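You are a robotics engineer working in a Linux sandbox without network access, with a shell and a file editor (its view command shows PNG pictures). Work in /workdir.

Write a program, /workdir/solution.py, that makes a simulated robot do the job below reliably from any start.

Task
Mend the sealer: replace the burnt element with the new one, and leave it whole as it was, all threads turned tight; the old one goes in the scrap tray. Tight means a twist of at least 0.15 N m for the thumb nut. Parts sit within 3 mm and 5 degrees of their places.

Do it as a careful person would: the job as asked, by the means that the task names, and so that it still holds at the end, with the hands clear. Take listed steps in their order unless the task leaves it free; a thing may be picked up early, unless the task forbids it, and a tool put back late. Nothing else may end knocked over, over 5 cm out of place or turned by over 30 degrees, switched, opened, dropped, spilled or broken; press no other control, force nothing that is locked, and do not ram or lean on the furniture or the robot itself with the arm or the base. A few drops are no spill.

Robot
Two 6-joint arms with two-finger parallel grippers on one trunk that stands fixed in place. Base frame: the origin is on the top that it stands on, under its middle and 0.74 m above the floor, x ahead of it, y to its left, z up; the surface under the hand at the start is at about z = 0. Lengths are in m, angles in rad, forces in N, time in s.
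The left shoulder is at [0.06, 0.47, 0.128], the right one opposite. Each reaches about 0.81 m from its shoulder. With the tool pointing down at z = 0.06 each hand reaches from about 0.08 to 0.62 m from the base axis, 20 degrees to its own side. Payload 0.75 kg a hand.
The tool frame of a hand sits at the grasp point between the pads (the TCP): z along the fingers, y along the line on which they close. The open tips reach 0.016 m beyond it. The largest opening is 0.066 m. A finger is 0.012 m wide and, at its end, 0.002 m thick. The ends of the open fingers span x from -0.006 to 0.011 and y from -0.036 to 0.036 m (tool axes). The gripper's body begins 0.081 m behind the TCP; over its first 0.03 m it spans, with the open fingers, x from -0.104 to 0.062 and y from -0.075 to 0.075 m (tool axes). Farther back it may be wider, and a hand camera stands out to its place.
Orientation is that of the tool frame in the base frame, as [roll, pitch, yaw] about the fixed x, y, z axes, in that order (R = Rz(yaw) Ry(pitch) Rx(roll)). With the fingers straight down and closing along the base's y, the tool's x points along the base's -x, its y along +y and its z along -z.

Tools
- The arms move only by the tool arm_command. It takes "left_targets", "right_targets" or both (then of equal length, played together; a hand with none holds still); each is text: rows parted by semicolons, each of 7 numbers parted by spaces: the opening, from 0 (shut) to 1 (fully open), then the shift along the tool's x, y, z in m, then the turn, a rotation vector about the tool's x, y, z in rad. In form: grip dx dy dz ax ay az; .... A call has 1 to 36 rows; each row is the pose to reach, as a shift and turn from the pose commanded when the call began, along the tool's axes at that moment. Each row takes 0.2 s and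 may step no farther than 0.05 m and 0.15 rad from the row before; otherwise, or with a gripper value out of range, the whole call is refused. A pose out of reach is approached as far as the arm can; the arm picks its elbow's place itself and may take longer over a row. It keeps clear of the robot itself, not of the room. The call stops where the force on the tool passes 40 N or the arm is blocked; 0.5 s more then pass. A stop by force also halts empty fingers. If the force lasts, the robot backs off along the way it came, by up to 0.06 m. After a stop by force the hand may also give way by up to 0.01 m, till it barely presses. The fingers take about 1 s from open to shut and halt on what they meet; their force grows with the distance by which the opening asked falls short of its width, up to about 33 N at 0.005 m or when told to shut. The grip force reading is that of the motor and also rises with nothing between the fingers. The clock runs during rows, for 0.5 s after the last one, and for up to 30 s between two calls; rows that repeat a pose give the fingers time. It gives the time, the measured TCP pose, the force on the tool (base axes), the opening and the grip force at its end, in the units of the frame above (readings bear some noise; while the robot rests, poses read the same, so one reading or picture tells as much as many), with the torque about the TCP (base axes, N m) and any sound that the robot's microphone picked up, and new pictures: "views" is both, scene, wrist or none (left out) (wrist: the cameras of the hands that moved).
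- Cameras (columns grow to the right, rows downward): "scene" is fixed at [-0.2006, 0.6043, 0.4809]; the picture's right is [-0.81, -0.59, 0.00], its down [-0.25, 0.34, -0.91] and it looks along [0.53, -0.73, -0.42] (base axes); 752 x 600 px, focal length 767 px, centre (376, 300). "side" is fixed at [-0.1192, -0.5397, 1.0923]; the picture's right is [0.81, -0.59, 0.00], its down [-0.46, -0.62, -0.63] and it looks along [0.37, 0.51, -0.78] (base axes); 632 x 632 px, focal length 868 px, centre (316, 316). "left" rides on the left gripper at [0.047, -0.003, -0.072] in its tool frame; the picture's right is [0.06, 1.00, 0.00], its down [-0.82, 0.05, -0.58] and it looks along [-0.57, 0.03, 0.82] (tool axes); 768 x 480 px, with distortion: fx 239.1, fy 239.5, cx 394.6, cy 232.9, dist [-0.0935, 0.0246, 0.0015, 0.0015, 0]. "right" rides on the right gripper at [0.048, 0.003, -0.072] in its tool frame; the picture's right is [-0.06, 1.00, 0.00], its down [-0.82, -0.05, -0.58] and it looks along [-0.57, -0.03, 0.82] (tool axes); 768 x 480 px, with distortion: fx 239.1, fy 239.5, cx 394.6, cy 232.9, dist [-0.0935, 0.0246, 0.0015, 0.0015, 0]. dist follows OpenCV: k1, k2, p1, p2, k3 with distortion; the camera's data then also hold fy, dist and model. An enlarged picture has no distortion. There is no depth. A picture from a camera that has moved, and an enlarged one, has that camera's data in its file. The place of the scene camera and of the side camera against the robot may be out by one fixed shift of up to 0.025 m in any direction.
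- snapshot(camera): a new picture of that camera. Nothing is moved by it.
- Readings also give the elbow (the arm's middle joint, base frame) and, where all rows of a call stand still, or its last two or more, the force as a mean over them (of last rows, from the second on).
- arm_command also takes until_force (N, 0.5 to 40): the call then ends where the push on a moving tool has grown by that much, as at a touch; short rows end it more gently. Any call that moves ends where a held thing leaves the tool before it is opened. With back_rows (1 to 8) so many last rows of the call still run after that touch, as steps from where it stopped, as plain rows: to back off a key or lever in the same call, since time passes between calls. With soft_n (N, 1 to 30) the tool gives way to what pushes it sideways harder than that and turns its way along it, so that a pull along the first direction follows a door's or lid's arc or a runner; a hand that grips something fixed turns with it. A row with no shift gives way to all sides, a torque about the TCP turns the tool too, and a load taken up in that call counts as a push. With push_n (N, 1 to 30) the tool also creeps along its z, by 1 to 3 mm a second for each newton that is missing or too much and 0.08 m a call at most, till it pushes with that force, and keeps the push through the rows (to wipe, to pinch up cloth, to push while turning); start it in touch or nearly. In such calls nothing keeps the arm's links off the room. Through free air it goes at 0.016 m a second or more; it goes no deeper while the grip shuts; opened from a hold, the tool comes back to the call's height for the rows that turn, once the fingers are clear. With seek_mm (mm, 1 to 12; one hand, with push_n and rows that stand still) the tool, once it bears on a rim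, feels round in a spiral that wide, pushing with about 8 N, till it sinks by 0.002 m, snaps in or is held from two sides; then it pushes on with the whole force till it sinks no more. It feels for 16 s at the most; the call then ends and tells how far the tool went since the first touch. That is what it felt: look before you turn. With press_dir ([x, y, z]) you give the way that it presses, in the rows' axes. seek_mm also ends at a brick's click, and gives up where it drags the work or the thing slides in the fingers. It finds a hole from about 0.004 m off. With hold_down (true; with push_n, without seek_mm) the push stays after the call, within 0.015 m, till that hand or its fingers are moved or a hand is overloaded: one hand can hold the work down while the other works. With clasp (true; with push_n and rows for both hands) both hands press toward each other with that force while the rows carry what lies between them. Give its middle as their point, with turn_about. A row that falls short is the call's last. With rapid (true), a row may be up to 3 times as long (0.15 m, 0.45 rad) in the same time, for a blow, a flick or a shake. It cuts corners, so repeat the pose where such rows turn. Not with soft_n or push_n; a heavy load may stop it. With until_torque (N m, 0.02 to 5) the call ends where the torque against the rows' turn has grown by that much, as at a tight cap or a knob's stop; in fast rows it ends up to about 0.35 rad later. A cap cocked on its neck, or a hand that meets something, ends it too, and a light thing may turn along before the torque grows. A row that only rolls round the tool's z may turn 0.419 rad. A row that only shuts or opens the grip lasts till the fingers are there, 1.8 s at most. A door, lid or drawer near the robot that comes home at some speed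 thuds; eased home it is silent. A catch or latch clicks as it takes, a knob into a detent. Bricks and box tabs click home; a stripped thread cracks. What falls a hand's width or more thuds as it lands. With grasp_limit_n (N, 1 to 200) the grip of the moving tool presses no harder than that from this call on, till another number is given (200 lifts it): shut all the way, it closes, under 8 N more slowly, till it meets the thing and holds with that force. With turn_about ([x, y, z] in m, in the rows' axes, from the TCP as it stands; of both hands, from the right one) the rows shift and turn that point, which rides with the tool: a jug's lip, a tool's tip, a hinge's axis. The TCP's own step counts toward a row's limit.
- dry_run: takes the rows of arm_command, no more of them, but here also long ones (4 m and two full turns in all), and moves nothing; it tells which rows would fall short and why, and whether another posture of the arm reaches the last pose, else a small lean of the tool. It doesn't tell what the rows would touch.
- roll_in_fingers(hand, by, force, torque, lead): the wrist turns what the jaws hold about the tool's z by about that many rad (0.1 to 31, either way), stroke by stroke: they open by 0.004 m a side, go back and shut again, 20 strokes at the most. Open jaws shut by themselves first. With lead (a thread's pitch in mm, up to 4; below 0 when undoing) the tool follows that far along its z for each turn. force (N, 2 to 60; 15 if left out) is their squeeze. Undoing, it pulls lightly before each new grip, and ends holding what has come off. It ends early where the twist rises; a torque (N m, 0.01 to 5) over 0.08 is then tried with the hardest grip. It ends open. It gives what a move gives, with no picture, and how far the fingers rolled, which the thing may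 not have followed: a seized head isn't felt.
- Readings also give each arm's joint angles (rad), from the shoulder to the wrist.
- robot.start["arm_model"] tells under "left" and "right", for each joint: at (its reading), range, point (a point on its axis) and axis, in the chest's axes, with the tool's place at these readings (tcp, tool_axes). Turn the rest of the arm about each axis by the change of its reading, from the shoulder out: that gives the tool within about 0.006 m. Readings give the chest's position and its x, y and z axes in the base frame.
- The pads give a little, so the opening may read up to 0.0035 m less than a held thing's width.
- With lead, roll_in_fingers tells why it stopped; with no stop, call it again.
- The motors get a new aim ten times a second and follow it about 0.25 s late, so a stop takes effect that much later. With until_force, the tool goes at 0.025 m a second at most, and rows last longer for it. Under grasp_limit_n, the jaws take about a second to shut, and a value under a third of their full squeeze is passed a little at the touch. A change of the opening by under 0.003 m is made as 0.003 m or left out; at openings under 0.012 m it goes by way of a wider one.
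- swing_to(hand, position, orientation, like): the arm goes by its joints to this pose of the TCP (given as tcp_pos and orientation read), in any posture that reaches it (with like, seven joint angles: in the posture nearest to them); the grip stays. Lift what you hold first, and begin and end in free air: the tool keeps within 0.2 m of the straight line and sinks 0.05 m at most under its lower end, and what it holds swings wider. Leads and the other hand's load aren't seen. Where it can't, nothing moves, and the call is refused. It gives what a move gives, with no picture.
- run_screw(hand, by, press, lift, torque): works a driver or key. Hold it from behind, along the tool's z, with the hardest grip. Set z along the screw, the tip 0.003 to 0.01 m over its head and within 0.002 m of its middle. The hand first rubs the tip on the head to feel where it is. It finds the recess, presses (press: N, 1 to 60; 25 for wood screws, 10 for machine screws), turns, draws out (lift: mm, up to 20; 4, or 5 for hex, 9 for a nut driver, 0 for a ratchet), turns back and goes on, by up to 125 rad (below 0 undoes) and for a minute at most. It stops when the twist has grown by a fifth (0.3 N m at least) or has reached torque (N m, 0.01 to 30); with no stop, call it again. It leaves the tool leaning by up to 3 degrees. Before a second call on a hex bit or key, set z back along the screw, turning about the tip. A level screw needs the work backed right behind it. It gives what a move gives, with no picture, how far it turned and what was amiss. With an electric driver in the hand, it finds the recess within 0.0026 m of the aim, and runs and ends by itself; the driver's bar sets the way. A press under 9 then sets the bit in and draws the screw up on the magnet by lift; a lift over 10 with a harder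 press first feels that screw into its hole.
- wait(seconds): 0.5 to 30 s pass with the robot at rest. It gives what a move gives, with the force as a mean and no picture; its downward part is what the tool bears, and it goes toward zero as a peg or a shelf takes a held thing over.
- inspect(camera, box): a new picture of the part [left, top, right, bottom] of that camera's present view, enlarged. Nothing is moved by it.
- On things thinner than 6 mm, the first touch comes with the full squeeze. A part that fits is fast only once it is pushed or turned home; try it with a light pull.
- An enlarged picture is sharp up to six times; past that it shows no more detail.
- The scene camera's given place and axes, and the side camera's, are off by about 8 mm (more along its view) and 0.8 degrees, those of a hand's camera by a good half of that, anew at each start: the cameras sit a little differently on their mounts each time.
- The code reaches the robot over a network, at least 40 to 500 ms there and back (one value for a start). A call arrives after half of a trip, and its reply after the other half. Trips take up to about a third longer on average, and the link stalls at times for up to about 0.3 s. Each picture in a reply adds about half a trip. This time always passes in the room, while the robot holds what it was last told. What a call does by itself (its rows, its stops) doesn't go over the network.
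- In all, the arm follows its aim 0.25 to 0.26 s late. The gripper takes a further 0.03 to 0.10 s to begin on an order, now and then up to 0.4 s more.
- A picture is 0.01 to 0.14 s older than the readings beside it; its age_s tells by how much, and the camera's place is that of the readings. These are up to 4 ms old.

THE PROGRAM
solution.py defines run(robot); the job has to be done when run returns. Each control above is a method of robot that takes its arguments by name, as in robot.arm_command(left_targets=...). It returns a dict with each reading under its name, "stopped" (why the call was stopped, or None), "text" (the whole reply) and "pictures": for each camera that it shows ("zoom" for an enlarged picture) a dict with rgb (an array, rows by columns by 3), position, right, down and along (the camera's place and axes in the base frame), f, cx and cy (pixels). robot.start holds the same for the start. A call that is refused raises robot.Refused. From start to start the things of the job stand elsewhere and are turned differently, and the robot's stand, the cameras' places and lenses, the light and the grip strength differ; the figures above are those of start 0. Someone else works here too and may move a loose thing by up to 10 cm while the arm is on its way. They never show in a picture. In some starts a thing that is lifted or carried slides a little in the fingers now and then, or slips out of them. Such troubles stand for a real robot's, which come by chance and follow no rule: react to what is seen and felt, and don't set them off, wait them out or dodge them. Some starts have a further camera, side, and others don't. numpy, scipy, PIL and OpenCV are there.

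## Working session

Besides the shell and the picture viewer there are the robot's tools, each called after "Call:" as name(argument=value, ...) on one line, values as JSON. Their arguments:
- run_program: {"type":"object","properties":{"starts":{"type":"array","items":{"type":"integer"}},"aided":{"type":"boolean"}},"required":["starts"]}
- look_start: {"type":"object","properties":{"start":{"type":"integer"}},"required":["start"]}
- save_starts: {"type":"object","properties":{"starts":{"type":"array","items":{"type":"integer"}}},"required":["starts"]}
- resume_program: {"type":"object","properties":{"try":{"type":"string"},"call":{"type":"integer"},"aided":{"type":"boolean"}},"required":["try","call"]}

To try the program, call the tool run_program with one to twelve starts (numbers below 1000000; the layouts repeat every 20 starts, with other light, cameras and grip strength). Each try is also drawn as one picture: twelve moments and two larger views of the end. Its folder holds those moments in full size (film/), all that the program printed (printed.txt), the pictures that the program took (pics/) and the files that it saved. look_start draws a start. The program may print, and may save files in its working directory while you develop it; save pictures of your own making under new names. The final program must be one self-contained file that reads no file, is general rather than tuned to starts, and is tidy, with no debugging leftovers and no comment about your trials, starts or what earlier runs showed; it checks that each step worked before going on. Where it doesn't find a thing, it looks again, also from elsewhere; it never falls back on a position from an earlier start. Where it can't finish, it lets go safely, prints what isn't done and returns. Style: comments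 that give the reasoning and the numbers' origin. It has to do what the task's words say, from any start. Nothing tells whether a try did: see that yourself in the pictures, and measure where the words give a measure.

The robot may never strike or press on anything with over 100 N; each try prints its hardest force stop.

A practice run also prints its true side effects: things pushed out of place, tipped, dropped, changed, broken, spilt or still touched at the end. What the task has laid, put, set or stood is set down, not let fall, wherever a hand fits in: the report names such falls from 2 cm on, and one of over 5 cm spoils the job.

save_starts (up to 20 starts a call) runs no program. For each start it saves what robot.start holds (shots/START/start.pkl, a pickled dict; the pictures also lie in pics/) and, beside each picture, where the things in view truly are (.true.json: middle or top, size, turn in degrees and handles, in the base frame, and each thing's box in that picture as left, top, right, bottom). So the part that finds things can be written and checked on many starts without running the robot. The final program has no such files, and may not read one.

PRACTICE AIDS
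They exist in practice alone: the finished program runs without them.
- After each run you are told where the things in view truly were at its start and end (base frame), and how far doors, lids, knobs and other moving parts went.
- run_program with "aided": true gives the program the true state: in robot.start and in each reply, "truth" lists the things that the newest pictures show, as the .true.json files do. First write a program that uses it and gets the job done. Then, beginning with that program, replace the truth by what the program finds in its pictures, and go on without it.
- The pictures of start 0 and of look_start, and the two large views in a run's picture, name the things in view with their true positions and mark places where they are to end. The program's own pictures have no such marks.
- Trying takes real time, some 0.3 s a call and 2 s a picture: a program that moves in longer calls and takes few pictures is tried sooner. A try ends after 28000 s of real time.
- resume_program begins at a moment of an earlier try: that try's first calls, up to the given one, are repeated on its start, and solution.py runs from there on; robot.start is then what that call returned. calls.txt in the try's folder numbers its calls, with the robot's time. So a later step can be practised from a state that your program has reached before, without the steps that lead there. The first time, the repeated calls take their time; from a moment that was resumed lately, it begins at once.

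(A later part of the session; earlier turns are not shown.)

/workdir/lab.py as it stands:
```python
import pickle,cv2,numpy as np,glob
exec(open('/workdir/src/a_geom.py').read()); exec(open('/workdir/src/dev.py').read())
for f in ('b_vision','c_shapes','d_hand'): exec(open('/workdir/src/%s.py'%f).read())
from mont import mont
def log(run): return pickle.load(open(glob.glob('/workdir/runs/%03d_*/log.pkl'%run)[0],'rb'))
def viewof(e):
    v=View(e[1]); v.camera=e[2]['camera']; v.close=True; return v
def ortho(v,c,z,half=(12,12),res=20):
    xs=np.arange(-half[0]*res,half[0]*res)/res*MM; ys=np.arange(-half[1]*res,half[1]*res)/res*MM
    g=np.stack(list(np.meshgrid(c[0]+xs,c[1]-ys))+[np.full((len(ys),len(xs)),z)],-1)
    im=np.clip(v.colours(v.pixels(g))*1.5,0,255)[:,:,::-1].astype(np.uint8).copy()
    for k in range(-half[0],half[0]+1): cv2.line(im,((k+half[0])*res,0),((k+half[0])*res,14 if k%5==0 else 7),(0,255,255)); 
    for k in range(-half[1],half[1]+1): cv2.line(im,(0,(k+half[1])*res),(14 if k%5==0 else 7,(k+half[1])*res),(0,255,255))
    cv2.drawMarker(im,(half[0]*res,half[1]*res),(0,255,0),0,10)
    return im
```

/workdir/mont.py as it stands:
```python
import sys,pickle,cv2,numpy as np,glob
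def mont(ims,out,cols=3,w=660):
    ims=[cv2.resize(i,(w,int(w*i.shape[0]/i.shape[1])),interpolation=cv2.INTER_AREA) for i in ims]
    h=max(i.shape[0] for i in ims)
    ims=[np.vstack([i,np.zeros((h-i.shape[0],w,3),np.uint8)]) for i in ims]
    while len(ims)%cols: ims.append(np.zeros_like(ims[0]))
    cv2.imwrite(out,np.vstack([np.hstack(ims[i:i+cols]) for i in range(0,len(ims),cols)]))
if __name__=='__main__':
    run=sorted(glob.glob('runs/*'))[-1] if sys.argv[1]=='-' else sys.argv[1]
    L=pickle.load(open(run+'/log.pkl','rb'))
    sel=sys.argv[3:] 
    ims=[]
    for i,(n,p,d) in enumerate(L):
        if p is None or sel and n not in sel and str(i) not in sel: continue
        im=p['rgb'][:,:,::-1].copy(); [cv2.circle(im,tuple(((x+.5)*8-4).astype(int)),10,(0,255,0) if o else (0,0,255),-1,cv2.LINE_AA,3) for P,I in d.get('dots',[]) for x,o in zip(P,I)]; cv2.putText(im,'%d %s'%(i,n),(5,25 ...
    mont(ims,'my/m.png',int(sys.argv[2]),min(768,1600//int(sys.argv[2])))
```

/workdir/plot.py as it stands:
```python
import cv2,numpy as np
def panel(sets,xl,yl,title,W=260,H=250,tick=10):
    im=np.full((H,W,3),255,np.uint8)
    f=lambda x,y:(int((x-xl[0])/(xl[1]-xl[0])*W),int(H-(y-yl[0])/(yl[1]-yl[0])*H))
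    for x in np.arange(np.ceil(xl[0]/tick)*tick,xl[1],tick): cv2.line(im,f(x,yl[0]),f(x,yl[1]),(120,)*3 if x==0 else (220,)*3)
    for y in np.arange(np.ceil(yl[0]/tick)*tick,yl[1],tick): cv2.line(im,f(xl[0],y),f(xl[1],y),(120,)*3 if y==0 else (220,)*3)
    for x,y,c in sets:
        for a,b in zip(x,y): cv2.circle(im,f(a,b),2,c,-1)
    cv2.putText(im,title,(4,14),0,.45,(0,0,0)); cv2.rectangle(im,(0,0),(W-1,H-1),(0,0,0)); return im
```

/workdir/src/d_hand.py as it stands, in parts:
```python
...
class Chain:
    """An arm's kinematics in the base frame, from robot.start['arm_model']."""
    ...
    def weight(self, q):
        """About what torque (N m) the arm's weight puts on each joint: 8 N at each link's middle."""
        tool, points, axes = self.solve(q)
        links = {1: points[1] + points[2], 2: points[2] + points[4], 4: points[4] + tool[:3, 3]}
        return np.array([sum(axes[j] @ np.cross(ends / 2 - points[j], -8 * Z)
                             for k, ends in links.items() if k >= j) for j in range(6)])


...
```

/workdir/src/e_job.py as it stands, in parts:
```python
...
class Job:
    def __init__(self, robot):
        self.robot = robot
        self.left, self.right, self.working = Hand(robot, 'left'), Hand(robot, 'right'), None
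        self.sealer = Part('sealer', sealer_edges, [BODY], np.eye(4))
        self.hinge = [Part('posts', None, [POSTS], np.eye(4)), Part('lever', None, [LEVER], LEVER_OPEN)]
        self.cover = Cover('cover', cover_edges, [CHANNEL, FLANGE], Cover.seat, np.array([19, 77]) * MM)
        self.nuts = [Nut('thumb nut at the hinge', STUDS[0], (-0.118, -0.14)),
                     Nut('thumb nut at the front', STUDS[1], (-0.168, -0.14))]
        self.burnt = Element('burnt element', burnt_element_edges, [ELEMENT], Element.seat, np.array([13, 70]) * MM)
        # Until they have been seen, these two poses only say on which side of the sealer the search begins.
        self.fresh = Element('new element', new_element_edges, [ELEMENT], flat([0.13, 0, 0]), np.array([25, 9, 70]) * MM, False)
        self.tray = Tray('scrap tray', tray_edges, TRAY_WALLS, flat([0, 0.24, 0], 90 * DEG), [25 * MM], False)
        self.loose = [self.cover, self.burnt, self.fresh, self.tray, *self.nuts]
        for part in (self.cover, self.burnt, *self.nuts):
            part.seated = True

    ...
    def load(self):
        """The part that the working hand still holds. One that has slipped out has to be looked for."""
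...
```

```bash
cd /workdir; awk '/=====/{if(n)print s,n; s=$0; n=0} /settle/{n++} END{print s,n}' runs/024_start0/notes.txt; grep -v "settle\|CLOSE" runs/024_start0/notes.txt | sed 's/thumb nut at the /nut_/; s/  measure /  m /' | awk '/put the burnt/{p=1} p' | cut -c1-165 | head -75
```

```text
===== take off the thumb nut at the hinge pic 2 45
===== take off the thumb nut at the front pic 18 84
===== put the burnt element in the scrap tray pic 50 21
===== put in the new element pic 59 16
===== put the cover back pic 71 6
===== screw the thumb nut at the front back on pic 82 203
===== screw the thumb nut at the hinge back on pic 127 54
===== take the hands clear pic 172 0
===== put the burnt element in the scrap tray pic 50
sealer 0.94 179 [-19.4 -24.6 -1.8][-0.1 0.2 0.6]
look 50 l 0.98 186 moved [-3.6 -0.6 1.7] [-3.0 122.9 179.6][0.5 0.6] gap 66.1 
look 51 l 1.00 226 moved [3.3 0.1 1.6] [22.4 221.1 179.3][-0.7 0.2] gap 66.1 
  find scrap tray [25.0] 1.00 110 [42.9 242.9 27.7][-0.5 -0.8 88.4] TRUE [44.3 240.4] top 25 yaw -2 tilt 0
grasp left -1 [0.0] [15.0]
look 52 l 0.99 136 moved [0.1 -1.0 0.2] [-0.5 41.7 118.1][-0.8 0.8] gap 30.0 
  m burnt element 0.96 202 [-0.1 0.6 73.4][-0.1 -0.0 0.1] moved [-0.1 0.6 0.5]  TRUE [-0.1 -0.2] top 73 yaw 0 tilt 0
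look 53 l 0.99 130 moved [0.3 -0.0 0.1] [-0.5 41.7 88.4][-0.1 -0.8] gap 30.0 
  m burnt element 0.96 201 [-0.0 0.4 73.3][-0.1 -0.0 0.1] moved [0.1 -0.2 -0.1]  TRUE [-0.1 -0.2] top 73 yaw 0 tilt 0
look 54 l 0.98 126 moved [-0.3 -0.2 0.1] [-2.2 41.9 79.9][-0.6 -2.3] gap 30.0 
  m burnt element 0.94 192 [0.0 0.3 73.3][-0.0 -0.0 0.1] moved [0.0 -0.1 0.0]  TRUE [-0.1 -0.2] top 73 yaw 0 tilt 0
  grasp off by [0.4 0.1 1.9][0.9 -1.0 0.3]
  gap [12.9]
look 55 l 1.00 67 moved [0.2 -0.0 0.0] [-0.9 43.0 102.8][-0.8 -1.6] gap 12.9 
  m burnt element 0.94 178 [-1.1 2.7 94.8][-0.7 0.8 -0.0] moved [0.0 -0.0 1.0] held [0.0 -0.0 1.0][0.9 -0.0 0.1] TRUE [-1.1 1.8] top 96 yaw 0 tilt 1
look 56 l 1.00 128 moved [-1.3 0.8 0.1] [-0.3 246.5 133.3][1.2 -0.2] gap 12.9 
  m burnt element 0.92 179 [40.1 245.2 125.0][-0.3 -0.0 88.2] moved [0.2 0.0 -0.1] held [0.1 -0.2 0.8][0.9 -0.0 0.1] TRUE [42.4 243.5] top 124 yaw 88 tilt 0
  m scrap tray 0.95 41 [43.3 241.9 25.5][0.0 0.0 88.1] moved [0.7 -0.5 0.4]  TRUE [44.3 240.4] top 25 yaw -2 tilt 0
look 57 l 1.00 3 moved [0.0 0.0 0.0] [1.9 244.9 53.7][0.7 0.1] gap 12.9 
  m burnt element 0.96 182 [42.1 243.6 45.3][0.4 0.1 88.1] moved [-0.2 -0.0 0.2] held [0.0 -0.1 1.1][1.1 0.0 0.1] TRUE [44.4 242.4] top 46 yaw 88 tilt 1
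  set down [2.9 2.4 -0.3][0.4 -0.1 0.0] [ 1.9 -0.6 10.5]
look 58 l 1.00 74 moved [0.6 0.1 0.2] [-2.8 249.5 112.6][0.7 -0.6] gap 30.0 
  m scrap tray 0.90 54 [42.8 247.6 25.3][0.0 0.0 86.7] moved [-0.4 5.9 0.0]  TRUE [43.5 246.4] top 25 yaw -4 tilt 0
  m burnt element 0.99 208 [41.2 250.7 13.2][-0.0 -0.0 86.4] moved [1.1 5.4 0.5]  TRUE [43.6 249.4] top 13 yaw 86 tilt 0
CHECKPOINT 6 call 389
===== put in the new element pic 59
sealer 0.96 189 [-1.2 0.8 0.4][0.1 0.3 0.2]
look 59 r 0.97 191 moved [-0.3 0.6 -0.3] [-18.1 -41.9 185.6][-0.1 -0.0] gap 66.1 
look 60 r 1.00 107 moved [-0.6 0.4 0.5] [29.0 -40.7 151.5][28.4 0.2] gap 66.1 
  find new element [25.0] 0.92 209 [141.9 37.7 24.7][-0.0 0.0 -11.2] TRUE [142.2 36.9] top 25 yaw -12 tilt 0
grasp left -1 [0.0] [14.0]
sealer 0.90 186 [0.3 1.0 0.3][-0.2 0.3 -0.1]
look 61 l 0.89 183 moved [-0.4 -0.5 -0.2] [-21.9 98.3 183.0][-0.1 0.2] gap 65.7 
look 62 l 0.97 34 moved [1.1 0.8 0.5] [151.2 80.0 80.4][-0.1 -0.1] gap 30.0 
  m new element 0.93 195 [141.2 38.5 24.9][0.1 -0.0 -11.2] moved [-0.7 0.8 -0.2]  TRUE [142.2 36.9] top 25 yaw -12 tilt 0
look 63 l 1.00 16 moved [0.0 0.0 0.0] [150.1 77.2 48.8][1.0 -0.9] gap 30.0 
  m new element 0.90 190 [141.2 38.3 24.9][0.1 -0.0 -11.3] moved [-0.0 -0.2 -0.1]  TRUE [142.2 36.9] top 25 yaw -12 tilt 0
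look 64 l 1.00 15 moved [0.0 0.0 0.0] [147.1 80.3 35.1][-0.4 0.1] gap 30.0 
  m new element 0.91 189 [141.2 38.1 24.9][0.0 -0.0 -11.3] moved [-0.1 -0.1 -0.1]  TRUE [142.2 36.9] top 25 yaw -12 tilt 0
  grasp off by [-0.2 0.5 0.7][-0.3 -1.0 0.1]
  gap [12.9]
look 65 l 1.00 3 moved [0.0 0.0 0.0] [148.8 78.1 47.0][0.0 -0.9] gap 12.9 
  m new element 0.89 170 [140.9 39.2 37.7][0.2 -0.2 -11.5] moved [0.0 0.5 0.1] held [-0.1 0.5 0.1][1.0 0.0 -0.1] TRUE [141.3 37.9] top 38 yaw -12 tilt 0
look 66 l 0.99 75 moved [-0.5 0.5 0.0] [1.2 42.8 130.7][-0.1 -0.6] gap 12.9 
look 67 l 1.00 76 moved [-0.0 0.1 0.0] [1.1 42.9 130.7][-0.1 -0.6] gap 12.9 
  m new element 0.85 161 [1.1 3.3 121.2][0.4 0.1 0.0] moved [0.0 -0.0 0.0] held [-0.0 0.4 0.1][1.0 0.0 -0.0] TRUE [1.0 2.8] top 121 yaw 0 tilt 1
look 68 l 1.00 69 moved [0.1 -0.0 0.0] [0.5 40.3 97.3][0.1 -1.4] gap 12.9 
  m new element 0.87 165 [0.5 -0.3 88.3][-0.3 -0.1 -0.0] moved [0.0 -0.8 -0.1] held [-0.0 -0.3 -0.1][1.1 0.0 -0.0] TRUE [0.9 -0.2] top 89 yaw 0 tilt 1
  aim [0.2 0.3 -0.6][0.5 0.3 -0.0] hover [8.0]
look 69 l 1.00 65 moved [-0.1 -0.1 0.1] [-0.2 40.5 82.8][-0.7 -0.2] gap 12.9 
  m new element 0.86 164 [-0.3 0.9 73.7][0.1 0.7 0.1] moved [0.1 0.8 0.8] held [0.0 0.5 0.7][0.3 -0.0 0.1] TRUE [-0.1 -0.2] top 73 yaw 0 tilt 1
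  mounted [0.7] [ 1.5 -4.   9.4]
look 70 l 1.00 133 moved [0.3 0.4 0.1] [0.4 40.2 96.5][0.1 -1.5] gap 30.0 
  m new element 0.90 186 [-0.5 1.0 73.4][-0.0 0.0 0.0] moved [-0.5 -0.1 -0.1]  TRUE [-0.1 -0.2] top 73 yaw 0 tilt 0
  seated [1.2 0.4]
CHECKPOINT 7 call 435
===== put the cover back pic 71
sealer 0.90 108 [0.2 0.6 -1.0][0.1 -0.3 -0.0]
look 71 r 0.91 109 moved [0.7 0.2 0.1] [-19.8 -42.0 185.8][-0.2 0.1] gap 66.1 
look 72 r 0.97 39 moved [-0.9 0.2 -0.5] [-113.1 -22.2 70.9][-0.2 -0.1] gap 39.9 
  m cover 0.89 152 [-111.7 -1.3 18.7][-0.1 0.0 0.1] moved [0.0 -0.1 -0.2]  TRUE [-129.2 -0.7] top 19 yaw 0 tilt 0
look 73 r 1.00 15 moved [0.0 0.0 0.0] [-112.4 -22.6 44.2][0.1 -0.2] gap 39.9 
  m cover 0.89 144 [-111.7 -1.2 18.8][-0.1 0.1 0.0] moved [-0.1 0.1 -0.0]  TRUE [-129.2 -0.7] top 19 yaw 0 tilt 0
look 74 r 1.00 15 moved [0.0 0.0 0.0] [-113.5 -25.4 27.4][-0.7 -1.9] gap 39.9 
  m cover 0.88 142 [-111.5 -1.2 19.0][-0.0 0.1 0.1] moved [0.2 -0.1 0.2]  TRUE [-129.2 -0.7] top 19 yaw 0 tilt 0
  grasp off by [0.5 0.5 -1.0][-0.1 0.8 -0.0]
  gap [24.3]
look 75 r 0.00 0 moved [0.0 0.0 0.0] [-112.6 -22.2 49.1][-0.0 -0.3] gap 24.3 
  m cover 0.94 117 [-112.5 -2.3 41.1][0.3 0.1 -0.2] moved [0.1 -0.1 -0.8] held [0.1 -0.1 -0.8][0.5 0.1 -0.3] TRUE [-130.3 -1.6] top 42 yaw -1 tilt 0
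look 76 r 1.00 39 moved [0.7 -0.7 -0.1] [0.0 -23.2 138.5][-0.0 -0.9] gap 24.3 
look 77 r 1.00 39 moved [0.0 -0.1 -0.0] [0.1 -23.3 138.5][-0.0 -0.9] gap 24.3 
  m cover 0.97 122 [0.2 -3.5 130.4][-0.3 0.1 -0.3] moved [-0.0 -0.0 0.0] held [0.1 -0.1 -0.8][0.6 0.1 -0.3] TRUE [-18.3 -3.6] top 131 yaw -1 tilt 0
look 78 r 1.00 35 moved [-0.1 0.1 -0.1] [-0.8 -20.9 105.8][0.5 -0.2] gap 24.3 
  m cover 0.99 126 [-0.7 -1.1 98.0][0.6 -0.5 0.0] moved [-0.0 -0.0 0.1] held [0.1 -0.2 -0.7][0.8 0.0 -0.3] TRUE [-19.2 -0.5] top 99 yaw 0 tilt 1
```

```bash
cd /workdir; grep -v "settle\|CLOSE" runs/024_start0/notes.txt | sed 's/thumb nut at the /nut_/; s/  measure /  m /; s/-0\.0/0/g' | awk '/screw the nut_front/{p=1} p' | cut -c1-140 | grep -v "^look" | head -120
```

```text
===== screw the nut_front back on pic 82
  m nut_front 1.00 96 [-169.0 -140.3 18.1][0 0.0 67.5] moved [-0.2 0.5 -0.1]  TRUE [-170.1 -139.3] top 18 yaw -26 tilt 0
  m nut_front 1.00 96 [-169.6 -140.3 18.1][0 0.0 65.9] moved [-0.7 0 0.1]  TRUE [-170.1 -139.3] top 18 yaw -26 tilt 0
  m nut_front 1.00 96 [-169.0 -140.8 17.9][0 0.0 65.1] moved [0.7 -0.5 -0.2]  TRUE [-170.1 -139.3] top 18 yaw -26 tilt 0
  grasp off by [-0.2 -0.2 -1.7][0.5 -1.2 0.2]
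  gap [23.2]
  m nut_front 1.00 68 [-169.3 -139.8 43.1][0.9 -1.2 59.4] moved [0.2 0.6 -2.5] held [0.5 0.0 -2.5][-0.2 1.2 -5.4] TRUE [-170.1 -139.3] top 4
  m cover 0.99 69 [-1.0 -0.7 77.2][0.0 0 -0.1] moved [-0.4 0.5 0.5]  TRUE [-19.2 -1.5] top 77 yaw -1 tilt 0
  m nut_front 0.91 62 [-33.7 68.4 130.4][-0.4 0.4 69.4] moved [0 0.0 -0.2] held [0.5 0.1 -2.7][-0.2 1.2 -5.3] TRUE [-32.8 67.0] top 132 yaw 
  m nut_front 0.87 59 [-33.7 69.4 92.1][-0.1 0.1 69.9] moved [0 0.0 0.1] held [0.6 0.1 -2.6][-0.3 1.3 -5.0] TRUE [-32.7 69.0] top 93 yaw -23
  m nut_front 0.85 58 [-34.0 70.2 94.3][1.4 -1.3 63.2] moved [0.0 0 0] held [0.5 0.0 -2.6][-0.3 1.2 -5.7] TRUE [-32.7 70.0] top 95 yaw -29 t
  m nut_front 0.87 58 [-34.1 70.2 94.7][2.5 -2.0 62.4] moved [0 -0.1 0.1] held [0.4 0.0 -2.5][-0.2 1.2 -5.6] TRUE [-33.7 70.0] top 96 yaw -3
  m nut_front 0.91 62 [-34.2 70.7 94.5][4.1 -3.2 59.4] moved [0 0.1 0] held [0.5 0.1 -2.5][-0.3 1.2 -4.7] TRUE [-32.7 71.0] top 96 yaw -34 t
  m nut_front 0.90 62 [-33.8 70.1 93.9][1.1 0.1 72.2] moved [0 0.1 -0.1] held [0.5 0.1 -2.6][-0.3 1.3 -5.6] TRUE [-32.7 70.0] top 95 yaw -20
  m nut_front 0.88 61 [-34.1 67.0 90.0][1.7 -0.5 67.8] moved [0.0 0.0 0.0] held [0.5 0.1 -2.6][-0.3 1.3 -5.6] TRUE [-32.8 67.0] top 91 yaw -
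  aim [-0.7 -1.8 0.0][3.3 -1.8 63.6] hover [1.7]
  m nut_front 0.88 59 [-35.2 67.0 89.6][3.2 -1.7 63.7] moved [0 -0.1 0.1] held [0.4 0.0 -2.5][-0.3 1.3 -5.5] TRUE [-34.8 67.1] top 91 yaw -2
  NOT MOUNTED [4.1] [ -5.7 -12.    3.2]
  m cover 0.97 68 [-1.0 -0.8 77.2][0.0 0 -0.1] moved [0.0 -0.1 0.0]  TRUE [-19.2 -1.5] top 77 yaw -1 tilt 0
  m nut_front 0.90 61 [-34.6 69.8 129.8][-0.1 0.3 69.0] moved [0.0 0.1 -0.2] held [0.5 0.1 -2.7][-0.2 1.3 -5.7] TRUE [-33.7 69.0] top 131 ya
  m nut_front 0.79 54 [-35.2 67.9 94.4][-0.1 0.1 69.6] moved [0.0 -0.1 0.1] held [0.5 0.0 -2.6][-0.2 1.3 -5.6] TRUE [-33.8 67.0] top 95 yaw 
  m nut_front 0.91 62 [-34.0 69.6 92.0][1.7 -1.6 62.5] moved [0 0.1 0] held [0.5 0.1 -2.6][-0.4 1.2 -5.2] TRUE [-32.7 69.0] top 93 yaw -30 t
  m nut_front 0.91 63 [-34.3 68.5 92.0][2.8 -2.5 61.5] moved [0.0 0.0 0] held [0.6 0.1 -2.6][-0.4 1.2 -5.4] TRUE [-33.8 68.0] top 93 yaw -31
  m nut_front 0.84 57 [-34.2 70.2 96.8][1.7 -0.1 68.7] moved [0.1 0 -0.1] held [0.6 0.0 -2.7][-0.2 1.3 -5.8] TRUE [-33.7 70.0] top 98 yaw -2
  m nut_front 0.87 58 [-34.5 69.7 93.9][2.8 -1.4 65.5] moved [-0.1 0 0.1] held [0.5 0.1 -2.7][-0.4 1.3 -5.6] TRUE [-33.7 69.0] top 95 yaw -2
  m nut_front 0.87 58 [-34.3 69.4 93.7][3.2 -1.5 64.3] moved [0.0 0.0 0.0] held [0.6 0.0 -2.7][-0.4 1.3 -5.3] TRUE [-33.7 69.0] top 95 yaw -
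  aim [-0.6 0.5 0.0][4.7 -2.2 62.9] hover [3.5]
  m nut_front 0.97 66 [-35.5 69.5 89.7][4.7 -2.1 63.4] moved [-0.1 -0.1 0.2] held [0.5 0.1 -2.5][-0.5 1.2 -4.9] TRUE [-34.7 70.1] top 91 yaw
  NOT MOUNTED [4.2] [-2.1 -5.4  7.7]
  m cover 0.94 72 [-0.9 -0.8 77.1][0.0 0 -0.1] moved [0 -0.1 0]  TRUE [-19.2 -1.5] top 77 yaw -1 tilt 0
  m nut_front 0.90 62 [-34.1 70.7 131.7][0.3 0.1 69.7] moved [0 0.2 -0.3] held [0.6 0.1 -2.8][-0.3 1.3 -5.4] TRUE [-32.7 70.0] top 133 yaw -
  m nut_front 0.82 56 [-33.6 69.2 95.6][0.0 -0.3 69.9] moved [0.0 0 0.1] held [0.6 0.1 -2.7][-0.3 1.3 -5.1] TRUE [-32.8 68.0] top 97 yaw -23
  m nut_front 0.81 55 [-33.3 71.9 97.2][1.7 -1.6 68.7] moved [0 0.0 -0.1] held [0.6 0.1 -2.7][-0.4 1.3 -5.3] TRUE [-32.6 72.0] top 98 yaw -2
  m nut_front 0.84 56 [-34.0 70.7 94.5][2.9 -1.9 62.9] moved [0.0 0 0.0] held [0.6 0.1 -2.7][-0.3 1.3 -5.4] TRUE [-32.7 71.0] top 96 yaw -30
  m nut_front 0.87 59 [-34.1 71.1 94.2][3.8 -2.3 63.3] moved [0.0 0 0.0] held [0.6 0.0 -2.7][-0.2 1.3 -5.3] TRUE [-33.7 71.0] top 96 yaw -29
  m nut_front 0.85 58 [-33.4 70.8 94.4][3.8 -2.7 63.8] moved [0.0 0.0 0] held [0.6 0.1 -2.7][-0.3 1.3 -5.1] TRUE [-32.7 71.0] top 96 yaw -29
  m nut_front 0.93 63 [-33.7 71.3 95.2][1.2 1.1 80.4] moved [0.0 -0.1 0.2] held [0.6 0.0 -2.6][-0.2 1.3 -5.3] TRUE [-32.7 71.0] top 97 yaw -
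  aim [0.1 -0.1 0.0][0.8 1.8 80.2] hover [5.9]
  m nut_front 1.00 67 [-34.1 70.1 85.1][0.9 1.1 80.0] moved [0.0 -0.6 0.7] held [-0.1 0.0 -1.9][-0.7 0.5 -5.6] TRUE [-32.7 70.0] top 85 yaw 
  mounted [-0.4] [0.1 4.  8.1]
  stroke twist 0.07 idle 0.02
  m nut_front 1.00 96 [-34.1 69.9 85.1][0.1 -0.1 95.2] moved [0.1 -0.1 0.1]  TRUE [-32.7 70.0] top 84 yaw 155 tilt 0
  nut in tool [1.0 -0.2 7.7] gap [23.2]
  stroke twist 01 idle 0.02
  m nut_front 0.99 90 [-34.2 69.8 84.3][0.1 -0.1 109.6] moved [-0.1 -0.2 -1.0]  TRUE [-32.7 70.0] top 84 yaw 199 tilt 0
  nut in tool [-0.2 0.4 6.4] gap [23.6]
  stroke twist 0.06 idle 0.02
  m nut_front 1.00 89 [-34.1 69.8 83.6][0.0 -0.1 100.5] moved [0.1 0.0 -1.0]  TRUE [-32.7 70.0] top 83 yaw 250 tilt 0
  nut in tool [0.7 0 9.0] gap [23.2]
  stroke twist 0.10 idle 0.02
  m nut_front 0.98 86 [-34.0 69.7 83.0][0 0 104.3] moved [0.1 -0.1 -0.7]  TRUE [-32.7 70.0] top 82 yaw -46 tilt 0
  nut in tool [1.6 0.3 9.1] gap [23.2]
  stroke twist 0.04 idle 0.02
  m nut_front 0.97 92 [-34.3 70.0 82.3][0 -0.1 110.6] moved [-0.3 0.3 -0.8]  TRUE [-32.7 70.0] top 81 yaw 20 tilt 0
  nut in tool [0.7 -0.2 8.1] gap [23.9]
  stroke twist 0.08 idle 0.02
  m nut_front 0.97 92 [-34.1 69.9 81.8][0 -0.1 126.5] moved [0.2 -0.1 -0.6]  TRUE [-32.7 70.0] top 80 yaw 66 tilt 0
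  nut in tool [0.8 0.0 6.0] gap [23.2]
  stroke twist 0.01 idle 0.02
  m nut_front 0.92 86 [-34.0 69.9 80.9][0 -0.1 140.2] moved [0.2 -0.1 -1.0]  TRUE [-32.7 70.0] top 79 yaw 110 tilt 0
  nut in tool [0.5 -0.1 7.0] gap [23.6]
twists [0.01 0.03 0.06 0.08 0.02 0.06 0.04 0.09 0.17 0.27]
  m nut_front 1.00 96 [-34.3 69.3 79.3][0 0.0 134.1] moved [-0.3 -0.5 -1.6]  TRUE [-32.7 70.0] top 79 yaw -17 tilt 0
CHECKPOINT 9 call 775
===== screw the nut_hinge back on pic 127
  m nut_hinge 1.00 96 [-119.2 -139.9 18.2][0.0 0.0 74.2] moved [-0.5 4.7 0.4]  TRUE [-119.1 -139.1] top 18 yaw 223 tilt 0
  m nut_hinge 1.00 96 [-119.0 -139.6 18.2][0 0 73.6] moved [0.0 0.4 0.2]  TRUE [-119.1 -139.1] top 18 yaw 223 tilt 0
  m nut_hinge 1.00 96 [-119.0 -140.0 18.2][0.0 0 73.5] moved [-0.1 -0.3 0.1]  TRUE [-119.1 -139.1] top 18 yaw 223 tilt 0
  grasp off by [0.3 -0.2 -0.9][0.1 -0.7 -0.3]
  gap [25.1]
  m nut_hinge 0.99 72 [-117.3 -136.7 47.3][1.0 -1.7 72.7] moved [0.1 0.3 -0.7] held [0.2 0 -0.7][0 0.6 -1.0] TRUE [-116.9 -136.2] top 48 yaw
  m cover 1.00 128 [0.0 -1.5 77.2][0 0.0 -0.6] moved [1.0 -0.8 0.2]  TRUE [-18.2 -0.6] top 77 yaw -1 tilt 0
  m nut_hinge 1.00 72 [-32.6 -72.0 132.2][0.1 0 74.3] moved [0.0 0.1 -0.2] held [0.3 0.0 -1.0][0 0.4 -0.5] TRUE [-32.6 -71.1] top 132 yaw 22
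  m nut_hinge 0.89 64 [-34.3 -69.6 98.4][0.4 -1.1 74.9] moved [-0.1 0 0.1] held [0.3 0.1 -0.9][-0.1 0.5 -0.3] TRUE [-33.5 -68.1] top 98 yaw 
  m nut_hinge 0.92 67 [-34.4 -69.6 94.9][0.3 -0.7 71.3] moved [0.0 0.0 -0.1] held [0.4 0.1 -1.0][-0.2 0.4 -0.4] TRUE [-33.6 -69.1] top 95 ya
  m nut_hinge 0.95 69 [-33.7 -69.4 94.8][0.4 -0.9 73.7] moved [0 0 0.0] held [0.3 0.1 -0.9][-0.1 0.5 -0.5] TRUE [-33.5 -68.1] top 95 yaw 223
  aim [0.1 0.3 0.0][0.1 -0.3 73.7] hover [4.8]
  m nut_hinge 1.00 74 [-33.7 -69.3 90.4][0.3 -0.4 73.8] moved [0.0 0.0 0] held [0.4 0.0 -1.0][-0.1 0.5 -0.5] TRUE [-33.5 -68.1] top 90 yaw 2
  NOT MOUNTED [4.9] [-1.8 -2.4 10.7]
  m cover 0.99 126 [0.0 -1.5 77.2][0 0 -0.6] moved [0 -0.2 0.1]  TRUE [-18.2 -0.6] top 77 yaw -1 tilt 0
  m nut_hinge 1.00 74 [-33.7 -71.8 132.9][0.3 -0.3 74.5] moved [0.0 0 0] held [0.4 0 -1.0][0 0.5 -0.8] TRUE [-33.6 -71.1] top 133 yaw 224 ti
  m nut_hinge 0.86 63 [-34.4 -69.6 99.0][0.2 -1.1 74.4] moved [-0.1 0.0 0] held [0.4 0.1 -1.0][-0.1 0.5 -0.6] TRUE [-33.6 -69.1] top 99 yaw 
  m nut_hinge 0.93 69 [-33.9 -69.2 95.2][0.1 -1.2 72.9] moved [0 0 0.0] held [0.4 0.1 -1.0][-0.2 0.5 -0.5] TRUE [-33.5 -68.1] top 95 yaw 222
  aim [-0.2 0.4 0.0][-0.2 -0.5 72.9] hover [5.2]
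  m nut_hinge 1.00 74 [-33.7 -69.6 90.3][-0.2 -0.4 72.7] moved [0.0 0.0 0] held [0.4 0.1 -1.0][-0.1 0.5 -0.7] TRUE [-33.6 -69.1] top 90 yaw 
  NOT MOUNTED [4.8] [-3.7 -5.9  9.2]
  m cover 0.95 124 [0.0 -1.5 77.2][0 0.0 -0.6] moved [0.0 0 0.1]  TRUE [-18.2 -0.6] top 77 yaw -1 tilt 0
  m nut_hinge 0.97 72 [-34.2 -70.3 132.8][0 0.2 74.2] moved [0.0 0 0.0] held [0.4 0.0 -1.0][-0.1 0.5 -0.6] TRUE [-33.6 -69.1] top 132 yaw 22
  m nut_hinge 0.91 67 [-33.5 -69.3 97.8][0.3 -0.6 74.4] moved [0 0.0 0] held [0.4 0.1 -1.0][-0.1 0.5 -0.7] TRUE [-33.5 -68.1] top 98 yaw 224
  m nut_hinge 0.92 68 [-33.9 -69.1 96.5][0.4 -0.6 76.7] moved [0 -0.1 0.1] held [0.3 0.1 -1.0][-0.2 0.5 -0.4] TRUE [-33.5 -68.1] top 96 yaw 
  m nut_hinge 0.95 70 [-33.3 -68.6 94.5][0.3 -0.7 77.2] moved [0 0.0 0] held [0.4 0.1 -1.0][-0.2 0.5 -0.1] TRUE [-32.5 -68.1] top 94 yaw 226
  m nut_hinge 0.95 70 [-33.4 -68.6 94.4][0.4 -0.7 78.1] moved [0.0 0 0.0] held [0.4 0.1 -0.9][-0.2 0.4 -0.3] TRUE [-33.5 -68.1] top 94 yaw 2
  m nut_hinge 0.95 70 [-33.7 -68.6 94.4][0.6 -0.6 77.2] moved [0.0 0.0 0] held [0.4 0.1 -0.9][-0.1 0.5 -0.6] TRUE [-33.5 -68.1] top 94 yaw 2
  aim [0.2 0.1 0.0][0.3 0 77.2] hover [4.4]
  m nut_hinge 1.00 74 [-33.9 -68.8 90.3][0.4 0.1 77.5] moved [0 0.0 0] held [0.4 0.1 -1.0][-0.1 0.6 -0.3] TRUE [-33.5 -68.1] top 90 yaw 227 
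  NOT MOUNTED [4.8] [-1.  -1.2 11.9]
  m cover 0.98 128 [0.1 -1.4 77.1][0 0.0 -0.6] moved [0.0 0 0]  TRUE [-18.2 -0.6] top 77 yaw -1 tilt 0
  m nut_hinge 1.00 74 [-32.9 -71.8 135.3][0.1 -0.5 73.8] moved [0.1 -0.1 0.1] held [0.4 0 -0.9][0 0.6 -1.1] TRUE [-32.6 -71.1] top 135 yaw 2
  m nut_hinge 0.92 68 [-33.2 -70.8 96.7][0.2 -0.8 74.8] moved [-0.1 0.1 -0.1] held [0.4 0.1 -1.0][-0.2 0.5 -0.4] TRUE [-32.6 -70.1] top 96 y
  m nut_hinge 0.96 71 [-33.6 -70.1 96.6][1.2 -0.7 77.3] moved [0.0 0 0.0] held [0.4 0.1 -1.0][-0.2 0.5 -0.8] TRUE [-33.6 -69.1] top 96 yaw 2
  m nut_hinge 0.92 68 [-34.0 -70.9 97.1][1.3 -0.5 77.4] moved [0 0.0 0] held [0.4 0.1 -1.0][-0.2 0.5 -0.3] TRUE [-33.6 -70.1] top 97 yaw 227
  aim [-0.3 -0.4 0.0][0.9 0.5 77.4] hover [7.1]
  m nut_hinge 0.99 73 [-34.3 -71.2 85.3][0.5 0.8 77.4] moved [0 0.0 0] held [0.4 0.1 -1.1][-0.5 0.4 -0.3] TRUE [-33.6 -70.1] top 85 yaw 227 
  mounted [-0.2] [-5.7 -7.3  1.2]
  stroke twist 0.03 idle 0.02
  m nut_hinge 1.00 96 [-34.4 -71.0 85.1][0.0 -0.1 65.0] moved [-0.1 0.4 -0.2]  TRUE [-33.6 -70.1] top 84 yaw 35 tilt 0
  nut in tool [0.2 -0.1 7.4] gap [23.6]
  stroke twist 0.09 idle 0.02
  m nut_hinge 1.00 96 [-34.4 -71.1 84.4][0 -0.1 58.6] moved [0.0 -0.2 -0.9]  TRUE [-33.6 -70.1] top 84 yaw 58 tilt 0
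  nut in tool [-0.4 -0.1 8.1] gap [23.6]
  stroke twist 0.09 idle 0.02
  m nut_hinge 1.00 96 [-34.3 -71.0 83.8][0.0 -0.2 72.8] moved [0.1 0.1 -0.8]  TRUE [-33.6 -70.1] top 83 yaw 102 tilt 0
  nut in tool [-0.7 0 8.5] gap [23.6]
  stroke twist 0.07 idle 0.02
  m nut_hinge 1.00 96 [-34.2 -70.9 83.0][0.1 -0.1 91.4] moved [0.1 0.1 -0.8]  TRUE [-33.6 -70.1] top 82 yaw 151 tilt 0
  nut in tool [-0.2 -0.1 9.4] gap [23.6]
  stroke twist 0.04 idle 0.02
  m nut_hinge 0.98 94 [-34.4 -71.2 82.1][0.1 -0.1 103.2] moved [-0.1 -0.3 -1.1]  TRUE [-33.6 -70.1] top 81 yaw 193 tilt 0
  nut in tool [-0.6 0.3 7.4] gap [23.6]
  stroke twist 0.07 idle 0.02
```

```bash
cd /workdir; awk '/screw the thumb nut at the hinge/{p=1} p' runs/024_start0/notes.txt | grep "^look" | sed -n 5,10p | cut -c1-120;  awk '/screw the thumb nut at the front/{p=1} p' runs/024_start0/notes.txt | grep "^look" | sed -n 5,9p | cut -c1-120; python mont.py runs/024_start0 2 131 132 86 87
```

```text
look 131 r 0.90 97 moved [0.1 -1.5 0.3] [-32.9 -72.8 141.1][0.0 0.6] gap 25.1 
look 132 r 0.69 11 moved [0.0 0.0 0.0] [-32.9 -72.8 141.1][0.0 0.6] gap 25.1 
look 134 r 0.97 225 moved [0.1 0.1 0.1] [-32.7 -72.5 141.1][0.0 0.6] gap 25.1 
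look 135 r 1.00 199 moved [0.0 0.0 -0.1] [-34.4 -70.2 107.2][0.6 1.4] gap 25.1 
look 136 r 1.00 207 moved [-0.1 -0.2 -0.2] [-34.5 -70.1 103.8][0.3 1.1] gap 25.1 
look 137 r 1.00 201 moved [0.2 0.1 0.1] [-33.8 -69.9 103.7][0.5 1.3] gap 25.1 
look 86 r 0.94 62 moved [-0.5 -0.8 1.6] [-33.9 67.7 141.0][0.1 0.6] gap 23.2 
look 87 r 0.86 12 moved [0.0 0.0 0.0] [-33.9 67.7 141.0][0.1 0.6] gap 23.2 
look 89 r 0.98 129 moved [0.1 0.1 0.1] [-33.8 67.8 141.1][0.1 0.6] gap 23.2 
look 90 r 0.95 93 moved [0.1 -0.3 -0.7] [-33.8 68.6 102.7][0.2 1.2] gap 23.2 
look 91 r 0.98 96 moved [-0.1 0.1 0.4] [-34.3 69.2 104.8][0.6 3.0] gap 23.2 
```

View /workdir/my/m.png

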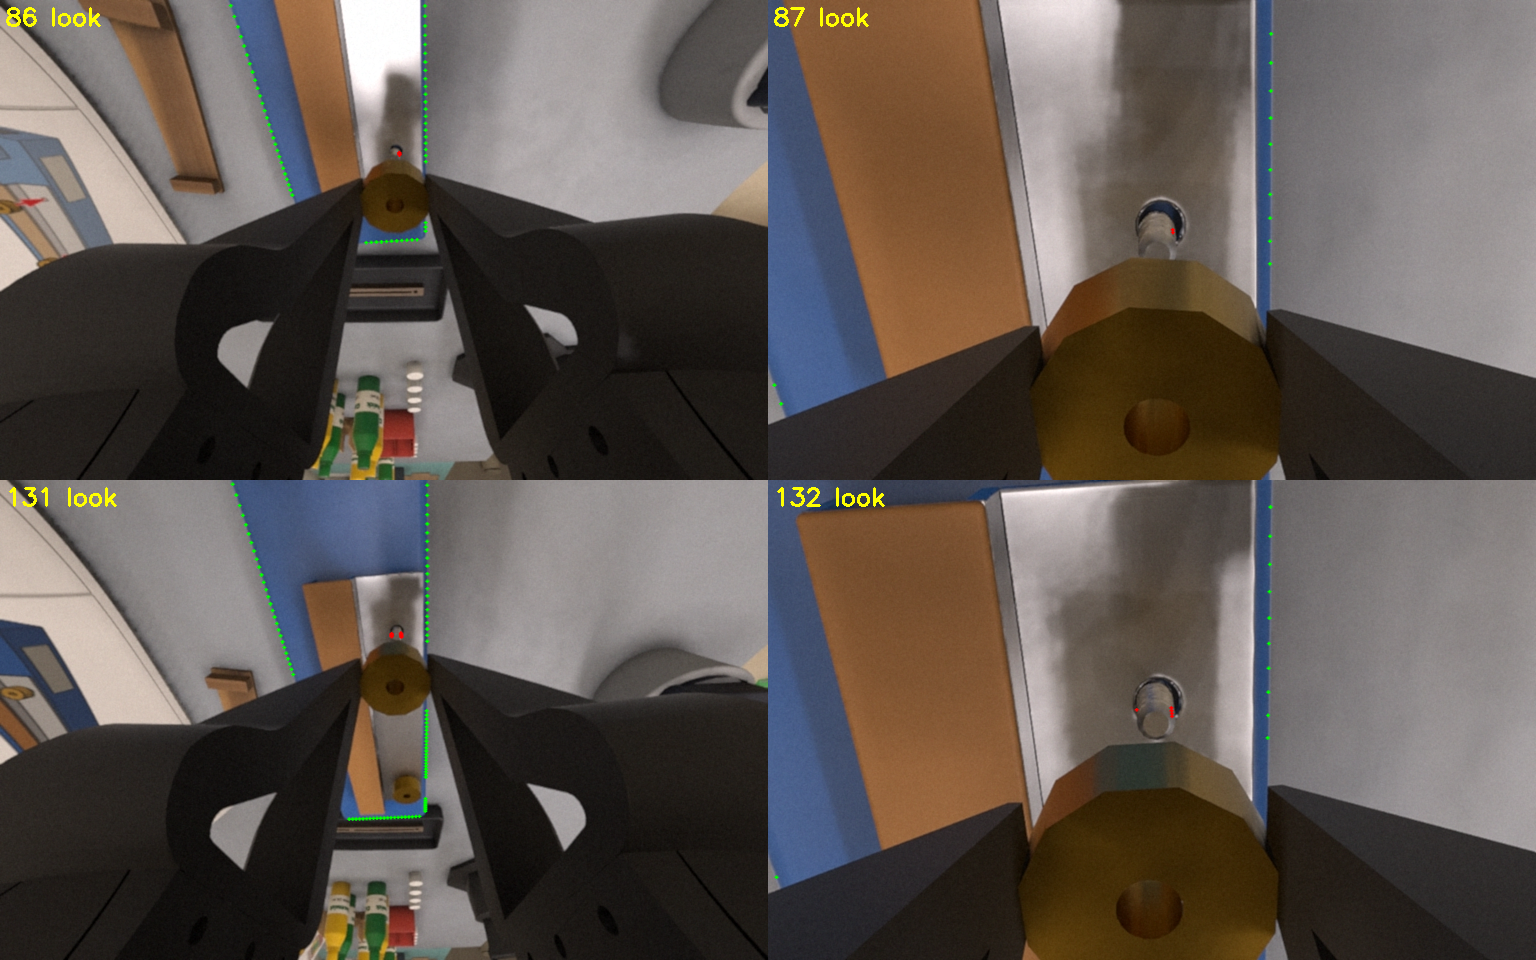

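```bash
cd /workdir; cat > t21.py <<'E'
from lab import *
import sys
from plot import panel
rows=[]
for run in sys.argv[1:]:
    M,S=pickle.load(open('runs/'+run+'/moves.pkl','rb'))
    st=pickle.load(open('runs/'+run+'/ck_1.pkl','rb'))[1]
    C={s:Chain(st,s) for s in ('left','right')}
    D=[(m[0],m[3],m[2],m[4]) for m in M]+[(s[0],s[5],s[3],s[6]) for s in S]
    e=np.array([d[3]-d[1] for d in D])*1e3; w=np.array([d[2] for d in D]); W=np.array([C[d[0]].weight(d[3]) for d in D]); Q=np.array([d[3] for d in D])
    rows.append(np.hstack([panel([(x[m],e[m,j],c) for m,c in ((w[:,j]>0.99,(0,0,255)),(w[:,j]<-.99,(255,0,0)))],xr,yr,'%s j%d'%(run,j)) for j,x,xr,yr in ((1,W[:,1],(0,12),(-20,60)),(2,Q[:,2],(0.3,2),(-30,30)),(3,Q[:,5],(-3.2,3.2),(-15,15)),(4,Q[:,5],(-3.2,3.2),(-15,15)),(5,Q[:,5],(-3.2,3.2),(-15,15)))]))
cv2.imwrite('my/m.png',np.vstack(rows))
E
python t21.py 024_start0 024_start14
```

```text
(no output)
```

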